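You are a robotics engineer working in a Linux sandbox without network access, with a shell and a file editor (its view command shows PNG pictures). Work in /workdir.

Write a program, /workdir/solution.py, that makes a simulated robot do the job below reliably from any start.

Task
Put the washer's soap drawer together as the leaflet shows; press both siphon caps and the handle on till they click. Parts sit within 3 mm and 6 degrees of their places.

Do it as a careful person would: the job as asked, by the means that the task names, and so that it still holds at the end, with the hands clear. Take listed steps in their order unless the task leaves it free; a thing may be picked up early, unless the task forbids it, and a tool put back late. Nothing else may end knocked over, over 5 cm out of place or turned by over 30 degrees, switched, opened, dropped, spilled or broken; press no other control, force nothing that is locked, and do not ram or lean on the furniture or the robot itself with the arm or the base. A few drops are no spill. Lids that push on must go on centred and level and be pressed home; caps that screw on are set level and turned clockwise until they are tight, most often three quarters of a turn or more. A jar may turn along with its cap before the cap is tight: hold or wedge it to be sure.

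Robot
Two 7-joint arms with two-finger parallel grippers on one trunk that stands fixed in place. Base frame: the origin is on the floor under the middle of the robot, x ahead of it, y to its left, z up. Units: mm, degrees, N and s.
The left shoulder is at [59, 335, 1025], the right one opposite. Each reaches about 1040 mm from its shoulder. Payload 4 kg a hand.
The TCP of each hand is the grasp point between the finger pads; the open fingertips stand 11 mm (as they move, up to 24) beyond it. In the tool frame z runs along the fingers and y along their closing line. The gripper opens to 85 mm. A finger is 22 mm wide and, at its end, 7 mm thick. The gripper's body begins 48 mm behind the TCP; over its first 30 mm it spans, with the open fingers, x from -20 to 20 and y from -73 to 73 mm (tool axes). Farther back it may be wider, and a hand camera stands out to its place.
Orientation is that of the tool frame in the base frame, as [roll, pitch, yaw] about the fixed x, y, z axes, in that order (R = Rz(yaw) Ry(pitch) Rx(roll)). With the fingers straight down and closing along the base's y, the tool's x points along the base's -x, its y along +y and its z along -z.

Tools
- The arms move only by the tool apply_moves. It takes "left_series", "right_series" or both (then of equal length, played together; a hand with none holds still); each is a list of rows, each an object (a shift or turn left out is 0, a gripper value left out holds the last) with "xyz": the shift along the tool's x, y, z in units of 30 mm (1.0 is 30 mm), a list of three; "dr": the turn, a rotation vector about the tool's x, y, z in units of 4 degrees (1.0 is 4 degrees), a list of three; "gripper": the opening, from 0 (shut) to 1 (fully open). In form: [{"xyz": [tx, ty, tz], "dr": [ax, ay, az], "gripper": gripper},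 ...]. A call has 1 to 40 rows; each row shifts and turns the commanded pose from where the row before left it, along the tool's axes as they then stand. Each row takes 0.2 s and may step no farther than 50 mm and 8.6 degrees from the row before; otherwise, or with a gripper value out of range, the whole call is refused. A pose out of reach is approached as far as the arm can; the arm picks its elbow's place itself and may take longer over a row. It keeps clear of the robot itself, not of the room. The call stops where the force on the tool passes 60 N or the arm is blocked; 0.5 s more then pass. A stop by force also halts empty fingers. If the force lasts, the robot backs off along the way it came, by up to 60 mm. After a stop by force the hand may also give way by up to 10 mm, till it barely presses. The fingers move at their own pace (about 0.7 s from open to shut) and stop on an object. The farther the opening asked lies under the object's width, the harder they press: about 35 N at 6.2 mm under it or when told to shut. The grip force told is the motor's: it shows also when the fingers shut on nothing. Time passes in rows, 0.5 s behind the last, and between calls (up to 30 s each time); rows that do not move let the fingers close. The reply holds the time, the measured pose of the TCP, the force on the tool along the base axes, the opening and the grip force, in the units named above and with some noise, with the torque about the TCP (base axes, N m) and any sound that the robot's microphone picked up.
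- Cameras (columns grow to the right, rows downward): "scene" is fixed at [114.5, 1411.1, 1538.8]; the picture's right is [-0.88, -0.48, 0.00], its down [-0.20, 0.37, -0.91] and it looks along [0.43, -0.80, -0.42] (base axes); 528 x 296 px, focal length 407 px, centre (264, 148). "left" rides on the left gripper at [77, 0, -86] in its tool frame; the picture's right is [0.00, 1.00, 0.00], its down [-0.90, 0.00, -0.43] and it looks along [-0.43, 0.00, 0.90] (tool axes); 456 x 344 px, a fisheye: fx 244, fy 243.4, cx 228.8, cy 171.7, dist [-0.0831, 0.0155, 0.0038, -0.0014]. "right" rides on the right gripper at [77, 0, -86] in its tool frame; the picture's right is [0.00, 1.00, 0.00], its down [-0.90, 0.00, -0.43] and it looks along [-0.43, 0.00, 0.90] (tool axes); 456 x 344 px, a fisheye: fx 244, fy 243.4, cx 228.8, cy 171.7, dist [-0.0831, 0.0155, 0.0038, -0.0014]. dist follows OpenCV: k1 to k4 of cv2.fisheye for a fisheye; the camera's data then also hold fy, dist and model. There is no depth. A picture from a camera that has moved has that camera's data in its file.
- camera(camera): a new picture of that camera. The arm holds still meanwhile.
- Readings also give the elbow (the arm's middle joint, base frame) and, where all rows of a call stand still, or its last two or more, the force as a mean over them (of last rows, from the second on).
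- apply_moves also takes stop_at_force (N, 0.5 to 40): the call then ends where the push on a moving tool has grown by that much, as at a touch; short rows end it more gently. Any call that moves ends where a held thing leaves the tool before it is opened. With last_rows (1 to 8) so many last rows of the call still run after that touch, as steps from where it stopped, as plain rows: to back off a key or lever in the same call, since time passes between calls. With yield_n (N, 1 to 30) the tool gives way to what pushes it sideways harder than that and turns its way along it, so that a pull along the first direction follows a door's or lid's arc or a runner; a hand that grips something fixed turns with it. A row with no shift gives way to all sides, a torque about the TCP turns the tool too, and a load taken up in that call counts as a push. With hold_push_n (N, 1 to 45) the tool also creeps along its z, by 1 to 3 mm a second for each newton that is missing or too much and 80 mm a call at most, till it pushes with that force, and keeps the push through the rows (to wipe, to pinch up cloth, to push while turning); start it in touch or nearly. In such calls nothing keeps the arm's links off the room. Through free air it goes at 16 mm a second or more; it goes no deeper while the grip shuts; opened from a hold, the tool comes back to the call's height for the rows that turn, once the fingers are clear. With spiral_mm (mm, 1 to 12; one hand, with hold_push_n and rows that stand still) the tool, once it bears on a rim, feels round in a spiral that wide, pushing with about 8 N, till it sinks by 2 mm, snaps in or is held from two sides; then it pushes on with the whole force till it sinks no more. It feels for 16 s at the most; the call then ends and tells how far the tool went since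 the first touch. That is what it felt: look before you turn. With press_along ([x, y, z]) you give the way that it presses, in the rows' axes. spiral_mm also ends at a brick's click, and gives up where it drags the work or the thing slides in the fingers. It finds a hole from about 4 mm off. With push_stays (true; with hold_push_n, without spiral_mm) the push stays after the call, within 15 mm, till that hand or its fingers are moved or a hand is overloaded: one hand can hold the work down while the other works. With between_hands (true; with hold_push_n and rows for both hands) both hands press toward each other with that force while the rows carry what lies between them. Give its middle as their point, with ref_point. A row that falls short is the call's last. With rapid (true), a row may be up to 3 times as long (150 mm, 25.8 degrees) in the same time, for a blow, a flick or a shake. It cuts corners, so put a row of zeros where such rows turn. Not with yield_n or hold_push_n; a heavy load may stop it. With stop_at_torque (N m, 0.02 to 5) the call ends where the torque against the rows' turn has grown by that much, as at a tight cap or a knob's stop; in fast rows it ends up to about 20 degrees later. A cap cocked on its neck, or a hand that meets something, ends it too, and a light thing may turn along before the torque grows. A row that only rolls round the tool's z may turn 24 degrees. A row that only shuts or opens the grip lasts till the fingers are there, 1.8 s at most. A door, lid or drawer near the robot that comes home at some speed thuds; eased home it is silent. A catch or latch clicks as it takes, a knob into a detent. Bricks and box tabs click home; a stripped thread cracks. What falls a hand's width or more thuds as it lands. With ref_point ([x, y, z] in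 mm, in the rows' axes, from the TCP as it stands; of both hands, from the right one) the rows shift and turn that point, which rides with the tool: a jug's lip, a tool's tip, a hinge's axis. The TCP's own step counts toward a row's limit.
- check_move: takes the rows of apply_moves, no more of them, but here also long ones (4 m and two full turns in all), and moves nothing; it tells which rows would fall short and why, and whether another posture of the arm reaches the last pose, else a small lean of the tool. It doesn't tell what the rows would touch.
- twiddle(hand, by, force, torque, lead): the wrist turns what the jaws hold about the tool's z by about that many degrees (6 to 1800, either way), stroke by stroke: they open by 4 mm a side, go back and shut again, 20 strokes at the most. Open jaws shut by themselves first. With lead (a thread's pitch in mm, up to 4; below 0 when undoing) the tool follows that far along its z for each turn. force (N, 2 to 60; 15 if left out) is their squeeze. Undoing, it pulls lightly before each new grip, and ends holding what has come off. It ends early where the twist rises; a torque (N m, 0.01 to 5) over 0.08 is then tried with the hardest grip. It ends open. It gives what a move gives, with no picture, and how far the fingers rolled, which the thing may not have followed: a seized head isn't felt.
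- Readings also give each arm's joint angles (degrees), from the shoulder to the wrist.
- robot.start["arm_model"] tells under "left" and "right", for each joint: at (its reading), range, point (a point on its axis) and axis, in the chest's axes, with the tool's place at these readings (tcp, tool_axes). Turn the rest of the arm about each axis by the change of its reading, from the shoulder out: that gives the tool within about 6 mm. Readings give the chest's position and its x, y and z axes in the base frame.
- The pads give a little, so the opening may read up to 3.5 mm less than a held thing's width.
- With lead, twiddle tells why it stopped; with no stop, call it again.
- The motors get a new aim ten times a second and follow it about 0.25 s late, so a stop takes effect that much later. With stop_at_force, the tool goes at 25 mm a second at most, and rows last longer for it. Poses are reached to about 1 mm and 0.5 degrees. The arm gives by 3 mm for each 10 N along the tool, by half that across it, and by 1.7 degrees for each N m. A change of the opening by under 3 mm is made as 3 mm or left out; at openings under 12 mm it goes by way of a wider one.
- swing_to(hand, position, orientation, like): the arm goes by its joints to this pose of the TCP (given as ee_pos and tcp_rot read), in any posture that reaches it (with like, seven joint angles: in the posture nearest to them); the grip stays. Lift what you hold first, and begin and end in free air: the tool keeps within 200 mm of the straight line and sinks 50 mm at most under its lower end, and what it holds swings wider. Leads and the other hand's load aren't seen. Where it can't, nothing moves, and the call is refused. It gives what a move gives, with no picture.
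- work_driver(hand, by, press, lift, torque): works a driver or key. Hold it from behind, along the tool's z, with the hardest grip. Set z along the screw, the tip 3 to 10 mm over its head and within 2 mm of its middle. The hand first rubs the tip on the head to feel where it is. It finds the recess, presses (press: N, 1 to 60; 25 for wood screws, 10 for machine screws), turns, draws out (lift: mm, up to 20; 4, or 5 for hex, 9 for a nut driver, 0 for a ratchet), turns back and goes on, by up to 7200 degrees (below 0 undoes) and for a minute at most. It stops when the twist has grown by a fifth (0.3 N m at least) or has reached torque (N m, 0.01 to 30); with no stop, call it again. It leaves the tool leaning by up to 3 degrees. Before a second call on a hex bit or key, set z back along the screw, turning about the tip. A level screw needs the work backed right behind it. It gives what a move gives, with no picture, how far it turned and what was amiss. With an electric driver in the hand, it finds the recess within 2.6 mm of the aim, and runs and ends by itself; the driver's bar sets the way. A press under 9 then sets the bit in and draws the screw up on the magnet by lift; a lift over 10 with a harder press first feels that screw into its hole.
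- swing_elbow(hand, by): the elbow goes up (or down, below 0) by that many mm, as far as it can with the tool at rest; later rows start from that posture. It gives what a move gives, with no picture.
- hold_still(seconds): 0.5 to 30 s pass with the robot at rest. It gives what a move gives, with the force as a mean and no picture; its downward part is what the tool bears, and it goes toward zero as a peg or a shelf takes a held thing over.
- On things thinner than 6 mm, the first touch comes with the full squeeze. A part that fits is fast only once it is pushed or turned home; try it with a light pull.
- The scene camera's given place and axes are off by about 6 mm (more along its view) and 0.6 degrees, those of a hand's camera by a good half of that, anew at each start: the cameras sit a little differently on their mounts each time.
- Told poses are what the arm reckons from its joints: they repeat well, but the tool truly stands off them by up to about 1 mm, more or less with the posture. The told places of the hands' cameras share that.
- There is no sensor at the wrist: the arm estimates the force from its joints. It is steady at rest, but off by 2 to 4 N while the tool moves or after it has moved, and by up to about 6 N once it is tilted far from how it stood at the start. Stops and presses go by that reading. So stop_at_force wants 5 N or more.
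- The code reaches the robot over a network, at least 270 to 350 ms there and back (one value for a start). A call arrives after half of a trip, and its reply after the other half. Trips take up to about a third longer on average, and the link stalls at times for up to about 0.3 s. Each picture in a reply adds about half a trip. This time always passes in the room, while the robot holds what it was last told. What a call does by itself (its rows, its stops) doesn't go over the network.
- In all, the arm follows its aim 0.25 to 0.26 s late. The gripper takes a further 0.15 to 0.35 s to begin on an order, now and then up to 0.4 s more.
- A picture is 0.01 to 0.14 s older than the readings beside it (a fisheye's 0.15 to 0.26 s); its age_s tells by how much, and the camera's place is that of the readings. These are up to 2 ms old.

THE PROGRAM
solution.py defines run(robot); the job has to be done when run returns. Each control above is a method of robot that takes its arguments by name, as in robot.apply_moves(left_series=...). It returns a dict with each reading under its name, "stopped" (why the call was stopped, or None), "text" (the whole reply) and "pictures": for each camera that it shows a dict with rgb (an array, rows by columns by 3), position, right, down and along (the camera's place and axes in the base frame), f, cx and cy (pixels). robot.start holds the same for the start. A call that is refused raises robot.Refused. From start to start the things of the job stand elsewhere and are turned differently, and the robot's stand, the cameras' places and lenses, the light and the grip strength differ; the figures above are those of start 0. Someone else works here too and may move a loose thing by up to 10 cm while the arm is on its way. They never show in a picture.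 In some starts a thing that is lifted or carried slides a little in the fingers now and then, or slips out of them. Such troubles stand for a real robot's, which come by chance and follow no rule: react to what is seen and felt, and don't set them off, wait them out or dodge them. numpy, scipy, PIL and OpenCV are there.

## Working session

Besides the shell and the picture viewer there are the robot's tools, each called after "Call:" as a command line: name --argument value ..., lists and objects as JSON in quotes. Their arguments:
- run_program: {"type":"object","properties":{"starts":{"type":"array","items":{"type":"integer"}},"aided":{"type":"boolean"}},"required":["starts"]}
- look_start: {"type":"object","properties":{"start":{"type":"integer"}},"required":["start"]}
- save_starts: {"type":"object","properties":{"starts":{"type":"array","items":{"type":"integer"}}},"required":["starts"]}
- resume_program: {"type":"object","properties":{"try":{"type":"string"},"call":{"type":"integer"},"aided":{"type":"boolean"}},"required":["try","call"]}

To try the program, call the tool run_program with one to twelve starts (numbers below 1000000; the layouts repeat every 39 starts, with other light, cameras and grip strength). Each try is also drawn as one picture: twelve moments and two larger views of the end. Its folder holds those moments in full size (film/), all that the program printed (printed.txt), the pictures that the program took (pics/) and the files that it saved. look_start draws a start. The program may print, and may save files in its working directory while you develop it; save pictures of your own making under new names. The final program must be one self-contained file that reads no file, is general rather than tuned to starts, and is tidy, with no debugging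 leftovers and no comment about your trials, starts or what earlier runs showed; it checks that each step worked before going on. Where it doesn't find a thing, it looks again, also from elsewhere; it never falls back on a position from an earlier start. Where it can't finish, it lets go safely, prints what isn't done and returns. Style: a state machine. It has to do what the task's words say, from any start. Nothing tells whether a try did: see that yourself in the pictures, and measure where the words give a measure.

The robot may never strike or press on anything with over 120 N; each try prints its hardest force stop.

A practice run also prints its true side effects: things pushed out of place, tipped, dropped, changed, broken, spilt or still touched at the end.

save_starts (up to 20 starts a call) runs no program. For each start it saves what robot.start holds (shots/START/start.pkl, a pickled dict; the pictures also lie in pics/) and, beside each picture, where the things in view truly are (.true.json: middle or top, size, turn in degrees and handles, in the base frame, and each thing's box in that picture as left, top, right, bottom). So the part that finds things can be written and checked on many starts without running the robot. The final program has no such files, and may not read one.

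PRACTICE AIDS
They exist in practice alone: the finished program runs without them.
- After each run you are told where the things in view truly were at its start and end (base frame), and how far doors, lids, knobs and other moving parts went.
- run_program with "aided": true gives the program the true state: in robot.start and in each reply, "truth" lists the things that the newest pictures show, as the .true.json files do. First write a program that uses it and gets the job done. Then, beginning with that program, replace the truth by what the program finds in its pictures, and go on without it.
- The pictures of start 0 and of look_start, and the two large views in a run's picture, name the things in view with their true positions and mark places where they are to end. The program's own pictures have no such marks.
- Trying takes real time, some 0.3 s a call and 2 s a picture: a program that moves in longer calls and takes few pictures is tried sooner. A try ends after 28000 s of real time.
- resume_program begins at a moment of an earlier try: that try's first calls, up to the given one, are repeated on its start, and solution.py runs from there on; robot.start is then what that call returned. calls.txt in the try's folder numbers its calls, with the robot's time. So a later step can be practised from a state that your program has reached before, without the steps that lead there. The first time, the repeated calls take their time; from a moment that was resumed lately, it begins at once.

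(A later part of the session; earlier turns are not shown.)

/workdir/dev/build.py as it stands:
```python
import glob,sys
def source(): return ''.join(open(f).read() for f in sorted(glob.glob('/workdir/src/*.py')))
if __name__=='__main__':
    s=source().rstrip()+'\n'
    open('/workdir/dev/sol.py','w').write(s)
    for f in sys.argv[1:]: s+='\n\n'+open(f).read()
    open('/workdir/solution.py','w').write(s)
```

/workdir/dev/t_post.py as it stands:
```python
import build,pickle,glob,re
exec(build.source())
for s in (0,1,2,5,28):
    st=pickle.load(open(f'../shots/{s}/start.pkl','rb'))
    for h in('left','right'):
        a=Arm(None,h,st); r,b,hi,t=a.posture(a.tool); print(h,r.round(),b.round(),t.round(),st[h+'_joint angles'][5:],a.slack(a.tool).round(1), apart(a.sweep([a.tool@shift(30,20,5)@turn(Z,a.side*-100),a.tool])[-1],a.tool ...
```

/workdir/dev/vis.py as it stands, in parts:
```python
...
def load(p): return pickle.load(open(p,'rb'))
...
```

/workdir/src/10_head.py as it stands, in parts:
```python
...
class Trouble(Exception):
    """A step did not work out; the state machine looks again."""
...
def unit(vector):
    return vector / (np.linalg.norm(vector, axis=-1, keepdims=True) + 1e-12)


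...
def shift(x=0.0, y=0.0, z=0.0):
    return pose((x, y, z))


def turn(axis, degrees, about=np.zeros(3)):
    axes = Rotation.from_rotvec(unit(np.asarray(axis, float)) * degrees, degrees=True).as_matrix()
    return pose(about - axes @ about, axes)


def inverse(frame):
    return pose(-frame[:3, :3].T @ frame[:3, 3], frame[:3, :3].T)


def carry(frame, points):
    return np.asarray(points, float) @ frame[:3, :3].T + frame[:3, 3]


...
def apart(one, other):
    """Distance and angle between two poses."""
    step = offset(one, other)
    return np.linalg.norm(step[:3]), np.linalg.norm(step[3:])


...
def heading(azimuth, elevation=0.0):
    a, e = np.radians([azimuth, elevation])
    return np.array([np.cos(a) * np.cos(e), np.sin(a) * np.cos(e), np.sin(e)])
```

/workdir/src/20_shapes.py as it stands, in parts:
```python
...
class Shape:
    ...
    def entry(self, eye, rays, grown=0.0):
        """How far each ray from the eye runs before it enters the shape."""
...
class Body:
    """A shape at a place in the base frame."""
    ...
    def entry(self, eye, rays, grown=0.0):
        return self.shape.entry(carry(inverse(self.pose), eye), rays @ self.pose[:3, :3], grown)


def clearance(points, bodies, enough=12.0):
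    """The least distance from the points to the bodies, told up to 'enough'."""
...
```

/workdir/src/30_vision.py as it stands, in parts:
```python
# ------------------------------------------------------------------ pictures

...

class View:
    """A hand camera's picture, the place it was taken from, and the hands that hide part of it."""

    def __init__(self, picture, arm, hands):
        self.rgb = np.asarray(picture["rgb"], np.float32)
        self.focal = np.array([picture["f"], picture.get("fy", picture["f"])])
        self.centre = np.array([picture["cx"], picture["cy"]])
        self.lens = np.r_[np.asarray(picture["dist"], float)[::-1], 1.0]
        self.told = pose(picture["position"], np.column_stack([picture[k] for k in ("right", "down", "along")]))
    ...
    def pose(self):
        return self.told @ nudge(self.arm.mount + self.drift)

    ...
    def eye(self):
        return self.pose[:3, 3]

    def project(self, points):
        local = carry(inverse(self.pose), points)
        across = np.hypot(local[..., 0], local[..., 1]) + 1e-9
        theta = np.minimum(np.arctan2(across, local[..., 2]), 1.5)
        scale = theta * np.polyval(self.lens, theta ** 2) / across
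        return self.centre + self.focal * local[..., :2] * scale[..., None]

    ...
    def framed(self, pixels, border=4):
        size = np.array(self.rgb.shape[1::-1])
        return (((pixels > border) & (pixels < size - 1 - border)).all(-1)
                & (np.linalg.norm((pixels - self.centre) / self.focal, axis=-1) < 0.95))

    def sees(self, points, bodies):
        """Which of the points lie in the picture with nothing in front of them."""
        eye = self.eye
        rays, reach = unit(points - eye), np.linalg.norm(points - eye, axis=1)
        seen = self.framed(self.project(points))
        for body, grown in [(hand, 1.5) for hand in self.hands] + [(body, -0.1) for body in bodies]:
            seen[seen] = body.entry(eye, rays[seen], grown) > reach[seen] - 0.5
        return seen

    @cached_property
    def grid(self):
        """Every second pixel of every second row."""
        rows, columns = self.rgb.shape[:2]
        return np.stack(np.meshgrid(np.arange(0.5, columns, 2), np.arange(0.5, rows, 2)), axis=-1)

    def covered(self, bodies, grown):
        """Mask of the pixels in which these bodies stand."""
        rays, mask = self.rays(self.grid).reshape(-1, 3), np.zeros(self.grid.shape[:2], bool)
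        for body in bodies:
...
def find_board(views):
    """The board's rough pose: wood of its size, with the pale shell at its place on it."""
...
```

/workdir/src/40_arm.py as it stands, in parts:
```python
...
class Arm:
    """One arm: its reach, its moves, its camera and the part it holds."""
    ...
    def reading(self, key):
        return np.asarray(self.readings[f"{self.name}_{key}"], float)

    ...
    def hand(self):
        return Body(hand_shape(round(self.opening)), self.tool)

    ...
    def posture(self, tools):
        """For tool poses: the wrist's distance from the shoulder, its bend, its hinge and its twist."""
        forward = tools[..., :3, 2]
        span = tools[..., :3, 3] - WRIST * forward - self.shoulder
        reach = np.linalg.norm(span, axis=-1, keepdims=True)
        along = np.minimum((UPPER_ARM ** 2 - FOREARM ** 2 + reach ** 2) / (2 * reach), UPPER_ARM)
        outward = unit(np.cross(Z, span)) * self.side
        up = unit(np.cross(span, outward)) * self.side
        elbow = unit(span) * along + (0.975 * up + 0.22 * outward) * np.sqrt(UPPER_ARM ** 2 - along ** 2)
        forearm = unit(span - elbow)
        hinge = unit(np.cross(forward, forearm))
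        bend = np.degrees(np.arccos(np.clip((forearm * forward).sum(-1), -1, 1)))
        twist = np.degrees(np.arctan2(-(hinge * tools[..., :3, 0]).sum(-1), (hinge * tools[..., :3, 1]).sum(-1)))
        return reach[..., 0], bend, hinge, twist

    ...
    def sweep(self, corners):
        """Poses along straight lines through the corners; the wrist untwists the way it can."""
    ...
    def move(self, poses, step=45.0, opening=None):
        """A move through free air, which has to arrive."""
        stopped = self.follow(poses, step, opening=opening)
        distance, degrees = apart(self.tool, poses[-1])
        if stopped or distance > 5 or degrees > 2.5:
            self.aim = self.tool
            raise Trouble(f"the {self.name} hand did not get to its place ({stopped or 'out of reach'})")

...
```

```bash
cd /workdir; sed -i 's/np.arctan2(-(hinge \* tools/np.arctan2((hinge * tools/' src/40_arm.py
python3 - <<'E'
import re
p='/workdir/src/30_vision.py'; s=open(p).read()
old=s[s.index("    def sees(self"):s.index("    @cached_property\n    def grid")]
new='''    def sees(self, points, bodies):
        """Which of the points lie in the picture with nothing in front of them."""
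        seen = self.framed(self.project(points))
        seen[seen] = in_sight(self.eye, points[seen], self.hands, 1.5)
        seen[seen] = in_sight(self.eye, points[seen], bodies)
        return seen

'''
s=s.replace(old,new)
s=s.replace('''class View:''','''def in_sight(eye, points, bodies, grown=-0.1):
    """Which of the points have none of the bodies between them and the eye."""
    rays, reach = unit(points - eye), np.linalg.norm(points - eye, axis=1)
    seen = np.ones(len(points), bool)
    for body in bodies:
        seen[seen] = body.entry(eye, rays[seen], grown) > reach[seen] - 0.5
    return seen


class View:''')
open(p,'w').write(s)
E
cat > src/60_bench.py <<'E'
# ------------------------------------------------------------------ the work place

GAZE = unit(EYE[:3, 2] - 0.1 * EYE[:3, 1])
STANCES = np.array([turn(heading(azimuth), tilt) @ turn(Z, yaw) @ turn(Y, 180)
                    for tilt in (0, 12, 24, 36, 46) for azimuth in range(0, 360, 30 if tilt else 360)
                    for yaw in range(0, 360, 15)])


class Bench:
    """What is known of the work place, and how the hands get about in it."""

    def __init__(self, robot):
        self.robot, self.readings = robot, dict(robot.start)
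        self.arms = [Arm(robot, name, self.readings) for name in ("left", "right")]
        self.board, self.table, self.racks = (Body(shape, None) for shape in (BOARD, TABLE, RACKS))
        self.shell, self.leaflet = Body(SHELL, None, "grey"), Body(LEAFLET, None, "any")
        self.parts = []

    def lay_out(self, board):
        self.board.pose = self.table.pose = self.racks.pose = board

    def on_board(self, x, y, z=0.0):
        return carry(self.board.pose, (x, y, z))

    def things(self, *but):
        """Everything whose place is known, but for these."""
        bodies = [self.board, self.table, self.racks, self.shell, self.leaflet] + self.parts
        return [body for body in bodies if body.pose is not None and body not in but]

    def other(self, arm):
        return self.arms[arm is self.arms[0]]

    def view(self, reply, arm):
        return View(reply["pictures"][arm.name], arm, [arm.hand] + self.other(arm).limbs)

    def look(self, arm):
        self.readings.update(self.robot.camera(camera=arm.name))
        return self.view(self.readings, arm)

    def room(self, arm, tool, bodies, enough=14.0):
        """How far the hand, with what it holds, would be from these bodies at a pose."""
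        points = arm.hand.shape.hull
        if arm.load:
            points = np.vstack([points, carry(inverse(arm.hold), arm.load.shape.hull)])
        return clearance(carry(tool, points), bodies, enough)

    def route(self, arm, goal, bodies):
        """A clear way from where the tool is to a pose in free air, or None."""
        start = arm.aim
        needed = min(self.room(arm, start, bodies), self.room(arm, goal, bodies)) - 1.5
        least_slack = min(arm.slack([start, goal]).min(), 0) - 5
        for rise, back in itertools.product((0, 30, 65, 110, 170), (0, 0.8)):
            level = max(start[2, 3], goal[2, 3]) + rise
            tops = [shift(x=-back * rise, z=level - end[2, 3]) @ end for end in (start, goal)]
            for corners in ([start, goal], [start] + tops + [goal])[rise > 0:]:
                poses = arm.sweep(corners)
                if arm.slack(poses).min() > least_slack and all(
                        self.room(arm, tool, bodies) > needed for tool in poses[::2] + poses[1::2]):
                    return poses
        return None

    def travel(self, arm, goal):
        """Takes the tool to a pose in free air; the other hand makes way if it has to."""
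        other, things = self.other(arm), self.things(arm.load)
        poses = self.route(arm, goal, things)
        if poses and not other.load and any(self.room(arm, tool, other.limbs, 70) < 70 for tool in poses[::-1]):
            self.park(other)
        elif other.load:
            poses = self.route(arm, goal, things + other.limbs)
        if not poses:
            raise Trouble(f"there is no clear way for the {arm.name} hand")
        arm.move(poses)

    def park(self, arm):
        goal = shift(380, 560 * arm.side, self.board.pose[2, 3] + 290) @ turn(Z, 150 * arm.side) @ turn(Y, 180)
        if apart(arm.aim, goal)[0] > 20:
            poses = self.route(arm, goal, self.things(arm.load) + self.other(arm).limbs)
            if not poses:
                raise Trouble(f"the {arm.name} hand cannot get out of the way")
            arm.move(poses)

    def vantage(self, arms, points, wishes, distance):
        """The arm and the tool pose that show the points best from about one of the wished-for sides."""
        toward = -STANCES[:, :3, :3] @ GAZE
        tools = STANCES.copy()
        tools[:, :3, 3] = points.mean(0) + toward * distance - STANCES[:, :3, :3] @ EYE[:3, 3]
        off_wish = np.degrees(np.arccos(np.clip((toward @ unit(np.array(wishes)).T).max(1), -1, 1)))
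        choices = []
        for arm in arms:
            slack, twist = arm.slack(tools), arm.posture(tools)[3]
            costs = (off_wish + 15 * (1 + tools[:, 2, 2]) + np.maximum(15 - slack, 0) * 0.5
                     + 0.03 * np.abs(twist - arm.posture(arm.aim)[3])
                     + 0.01 * np.linalg.norm(tools[:, :3, 3] - arm.aim[:3, 3], axis=1))
            choices += [(cost, arm, tool) for cost, tool in zip(costs[slack > 2], tools[slack > 2])]
        best = (np.inf, None, None)
        for cost, arm, tool in sorted(choices, key=lambda choice: choice[0])[:400]:
            if cost > best[0]:
                break
            busy = self.other(arm).limbs if self.other(arm).load else []
            blinds = self.things() + busy + [Body(arm.hand.shape, tool)]
            cost += 90 * (1 - in_sight(carry(tool, EYE[:3, 3]), points, blinds).mean())
            if cost < best[0] and self.room(arm, tool, self.things(), 20) >= 20 and self.room(arm, tool, busy, 35) >= 35:
                best = cost, arm, tool
        if best[1] is None:
            raise Trouble("there is no place to look from")
        return best[1:]

    def look_at(self, points, wishes, distance, arms=None):
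        arm, tool = self.vantage(arms or [arm for arm in self.arms if not arm.load], points, wishes, distance)
        self.travel(arm, tool)
        return self.look(arm)

    def patch(self, x, y, z, half_x, half_y):
        """Points spread over a level patch above the board."""
        return carry(self.board.pose, list(itertools.product(np.linspace(x - half_x, x + half_x, 5),
                                                             np.linspace(y - half_y, y + half_y, 5), [z])))
E
cat > dev/x_collect.py <<'E'
import pickle, time
def run(robot):
    b=Bench(robot); out=[]
    _view=b.view
    def view(reply,arm):
        v=_view(reply,arm)
        out.append(dict(pic=reply['pictures'][arm.name],arm=arm.name,readings={k:x for k,x in reply.items() if k not in('pictures','arm_model')}))
        r,bend,_,tw=arm.posture(arm.tool); q=arm.reading('joint angles')
        print(arm.name,'err',(arm.tool[:3,3]-arm.aim[:3,3]).round(1),'bend',bend.round(),q[5],'twist',tw.round(),q[6]*arm.side,'reach',r.round(),q,reply['time_s'],round(time.process_time(),1))
        return v
    b.view=view
    V=[b.view(robot.start,a) for a in b.arms]
    b.lay_out(find_board(V)); b.shell.pose=b.board.pose@SHELL_STANDS
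    b.leaflet.pose=b.board.pose@shift(y=-40)@LEAFLET_STANDS
    try:
      for arm in b.arms[::-1]:
        s=arm.side
        b.look_at(b.patch(10,s*270,0,120,80),[heading(-90*s,85)],310,[arm])
        b.look_at(b.patch(10,s*290,0,120,70),[heading(90*s,62)],290,[arm])
        b.look_at(b.patch(0,s*20,58,110,110),[Z],240,[arm])
        b.look_at(b.patch(55,-20,58,70,120),[heading(90*s,52)],230,[arm])
        b.look_at(b.patch(55,-20,58,70,120),[heading(180,55)],210,[arm])
    finally:
        pickle.dump(out,open('views.pkl','wb'))
E
cd dev; python3 t_post.py; python3 build.py x_collect.py
```

```text
left 549.0 86.0 148.0 [85.8, 149.3] 9.9 (np.float64(0.0), np.float64(1.4268582841897894e-10))
right 536.0 83.0 -148.0 [84.2, 141.5] 10.0 (np.float64(0.0), np.float64(1.4230772125457734e-10))
left 595.0 85.0 138.0 [84.8, 141.9] 20.2 (np.float64(0.0), np.float64(1.3210254033190618e-10))
right 518.0 78.0 -165.0 [88.7, 139.1] -7.4 (np.float64(0.0), np.float64(1.5923604987406632e-10))
left 655.0 91.0 144.0 [92.0, 140.1] 14.4 (np.float64(0.0), np.float64(1.3735440596725005e-10))
right 536.0 80.0 -163.0 [89.0, 141.2] -5.5 (np.float64(0.0), np.float64(1.5763338310790845e-10))
left 550.0 81.0 144.0 [82.6, 138.9] 14.1 (np.float64(0.0), np.float64(1.381500135620578e-10))
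right 557.0 80.0 -158.0 [85.0, 144.1] -0.1 (np.float64(0.0), np.float64(1.522261288173999e-10))
left 562.0 78.0 139.0 [77.9, 138.7] 19.4 (np.float64(0.0), np.float64(1.325762064648663e-10))
right 557.0 84.0 -162.0 [90.5, 144.8] -4.4 (np.float64(0.0), np.float64(1.568172972146813e-10))
```

Call:
run_program --starts '[0]'

```text
start 0: the program ran to its end; ended at 68 s after 22 calls; force stops 0; side effects: none; picture: runs/006_start0/film.png
truly, at the start (base frame, mm): long divider middle [528.0, 80.0, 785.0], turned -90.0 degrees; short divider middle [713.0, -110.0, 784.0], turned -90.0 degrees; gel flap middle [713.0, -190.0, 784.0], turned -90.0 degrees; sieve middle [613.0, -110.0, 784.0], turned -90.0 degrees; short divider middle [613.0, -190.0, 784.0], turned -90.0 degrees; softener cover middle [526.0, 282.0, 763.0], turned -107.0 degrees; front panel middle [678.0, 400.0, 790.0], turned 180.0 degrees; siphon cap middle [507.0, -72.0, 761.0], turned 44.0 degrees; siphon cap middle [785.0, -229.0, 756.0], turned -40.0 degrees; drawer handle middle [720.0, 464.0, 751.0], turned 160.0 degrees; soap drawer job board middle [628.0, 100.0, 752.0], turned -90.0 degrees; soap drawer shell middle [683.0, 84.0, 778.0], turned -90.0 degrees
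truly, at the end (base frame, mm): long divider middle [528.0, 80.0, 785.0], turned -90.0 degrees; short divider middle [713.0, -110.0, 784.0], turned -90.0 degrees; gel flap middle [713.0, -190.0, 784.0], turned -90.0 degrees; sieve middle [613.0, -110.0, 784.0], turned -90.0 degrees; short divider middle [613.0, -190.0, 784.0], turned -90.0 degrees; softener cover middle [526.0, 282.0, 763.0], turned -107.0 degrees; front panel middle [678.0, 400.0, 790.0], turned 180.0 degrees; siphon cap middle [507.0, -72.0, 761.0], turned 44.0 degrees; siphon cap middle [785.0, -229.0, 756.0], turned -40.0 degrees; drawer handle middle [720.0, 464.0, 751.0], turned 160.0 degrees; soap drawer shell middle [683.0, 84.0, 778.0], turned -90.0 degrees; soap drawer job board middle [628.0, 100.0, 752.0], turned -90.0 degrees; soap drawer leaflet middle [883.0, 107.0, 873.0], turned -90.0 degrees
left err [0. 0. 0.] bend 86.0 85.8 twist 148.0 149.3 reach 549.0 [-10.   13.8 -40.8  83.7   9.   85.8 149.3] 0.0 0.5
right err [0. 0. 0.] bend 83.0 84.2 twist -148.0 -141.5 reach 536.0 [-22.8  18.9 -61.   86.5  16.6  84.2 141.5] 0.0 0.5
right err [-0.5 -0.2  0.2] bend 72.0 72.4 twist -78.0 -71.9 reach 628.0 [ -7.   45.8 -31.1  63.   10.9  72.4  71.9] 6.5 1.9
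right err [-0.7 -0.3  0.9] bend 57.0 59.2 twist 83.0 66.7 reach 572.0 [  7.7  37.    9.5  79.3 -18.6  59.2 -66.7] 12.9 2.0
right err [-0.4  0.4  0.3] bend 78.0 72.4 twist 106.0 92.6 reach 674.0 [ 56.7  53.5  19.5  49.8   7.9  72.4 -92.6] 23.4 2.1
right err [0.2 0.1 0.6] bend 48.0 49.5 twist 86.0 74.7 reach 621.0 [ 24.7  45.7   0.5  66.4 -18.5  49.5 -74.7] 26.9 2.1
right err [ 0.3 -0.3 -0.1] bend 78.0 80.0 twist -138.0 -132.9 reach 707.0 [ 28.5  63.1 -33.3  33.5  38.1  80.  132.9] 35.2 2.3
left err [ 0.1 -0.  -0.3] bend 77.0 76.8 twist 96.0 94.8 reach 634.0 [-20.   45.1 -20.1  61.    2.1  76.8  94.8] 39.0 2.4
left err [-0.2  0.6  1. ] bend 64.0 67.6 twist -63.0 -44.3 reach 594.0 [ -7.6  40.6  17.6  73.3 -25.1  67.6 -44.3] 45.4 2.5
left err [0.1 0.1 0.5] bend 57.0 54.9 twist -53.0 -36.6 reach 574.0 [ 29.8  35.4  10.   79.1  -1.5  54.9 -36.6] 55.6 2.6
left err [0.8 0.5 1.3] bend 46.0 50.0 twist -69.0 -53.0 reach 578.0 [ 14.1  39.9   6.2  78.1 -29.3  50.  -53. ] 59.4 2.7
left err [0.7 0.7 0.8] bend 62.0 66.1 twist 144.0 135.4 reach 634.0 [ 10.1  51.3 -35.1  61.4  36.3  66.1 135.4] 67.4 2.8
```

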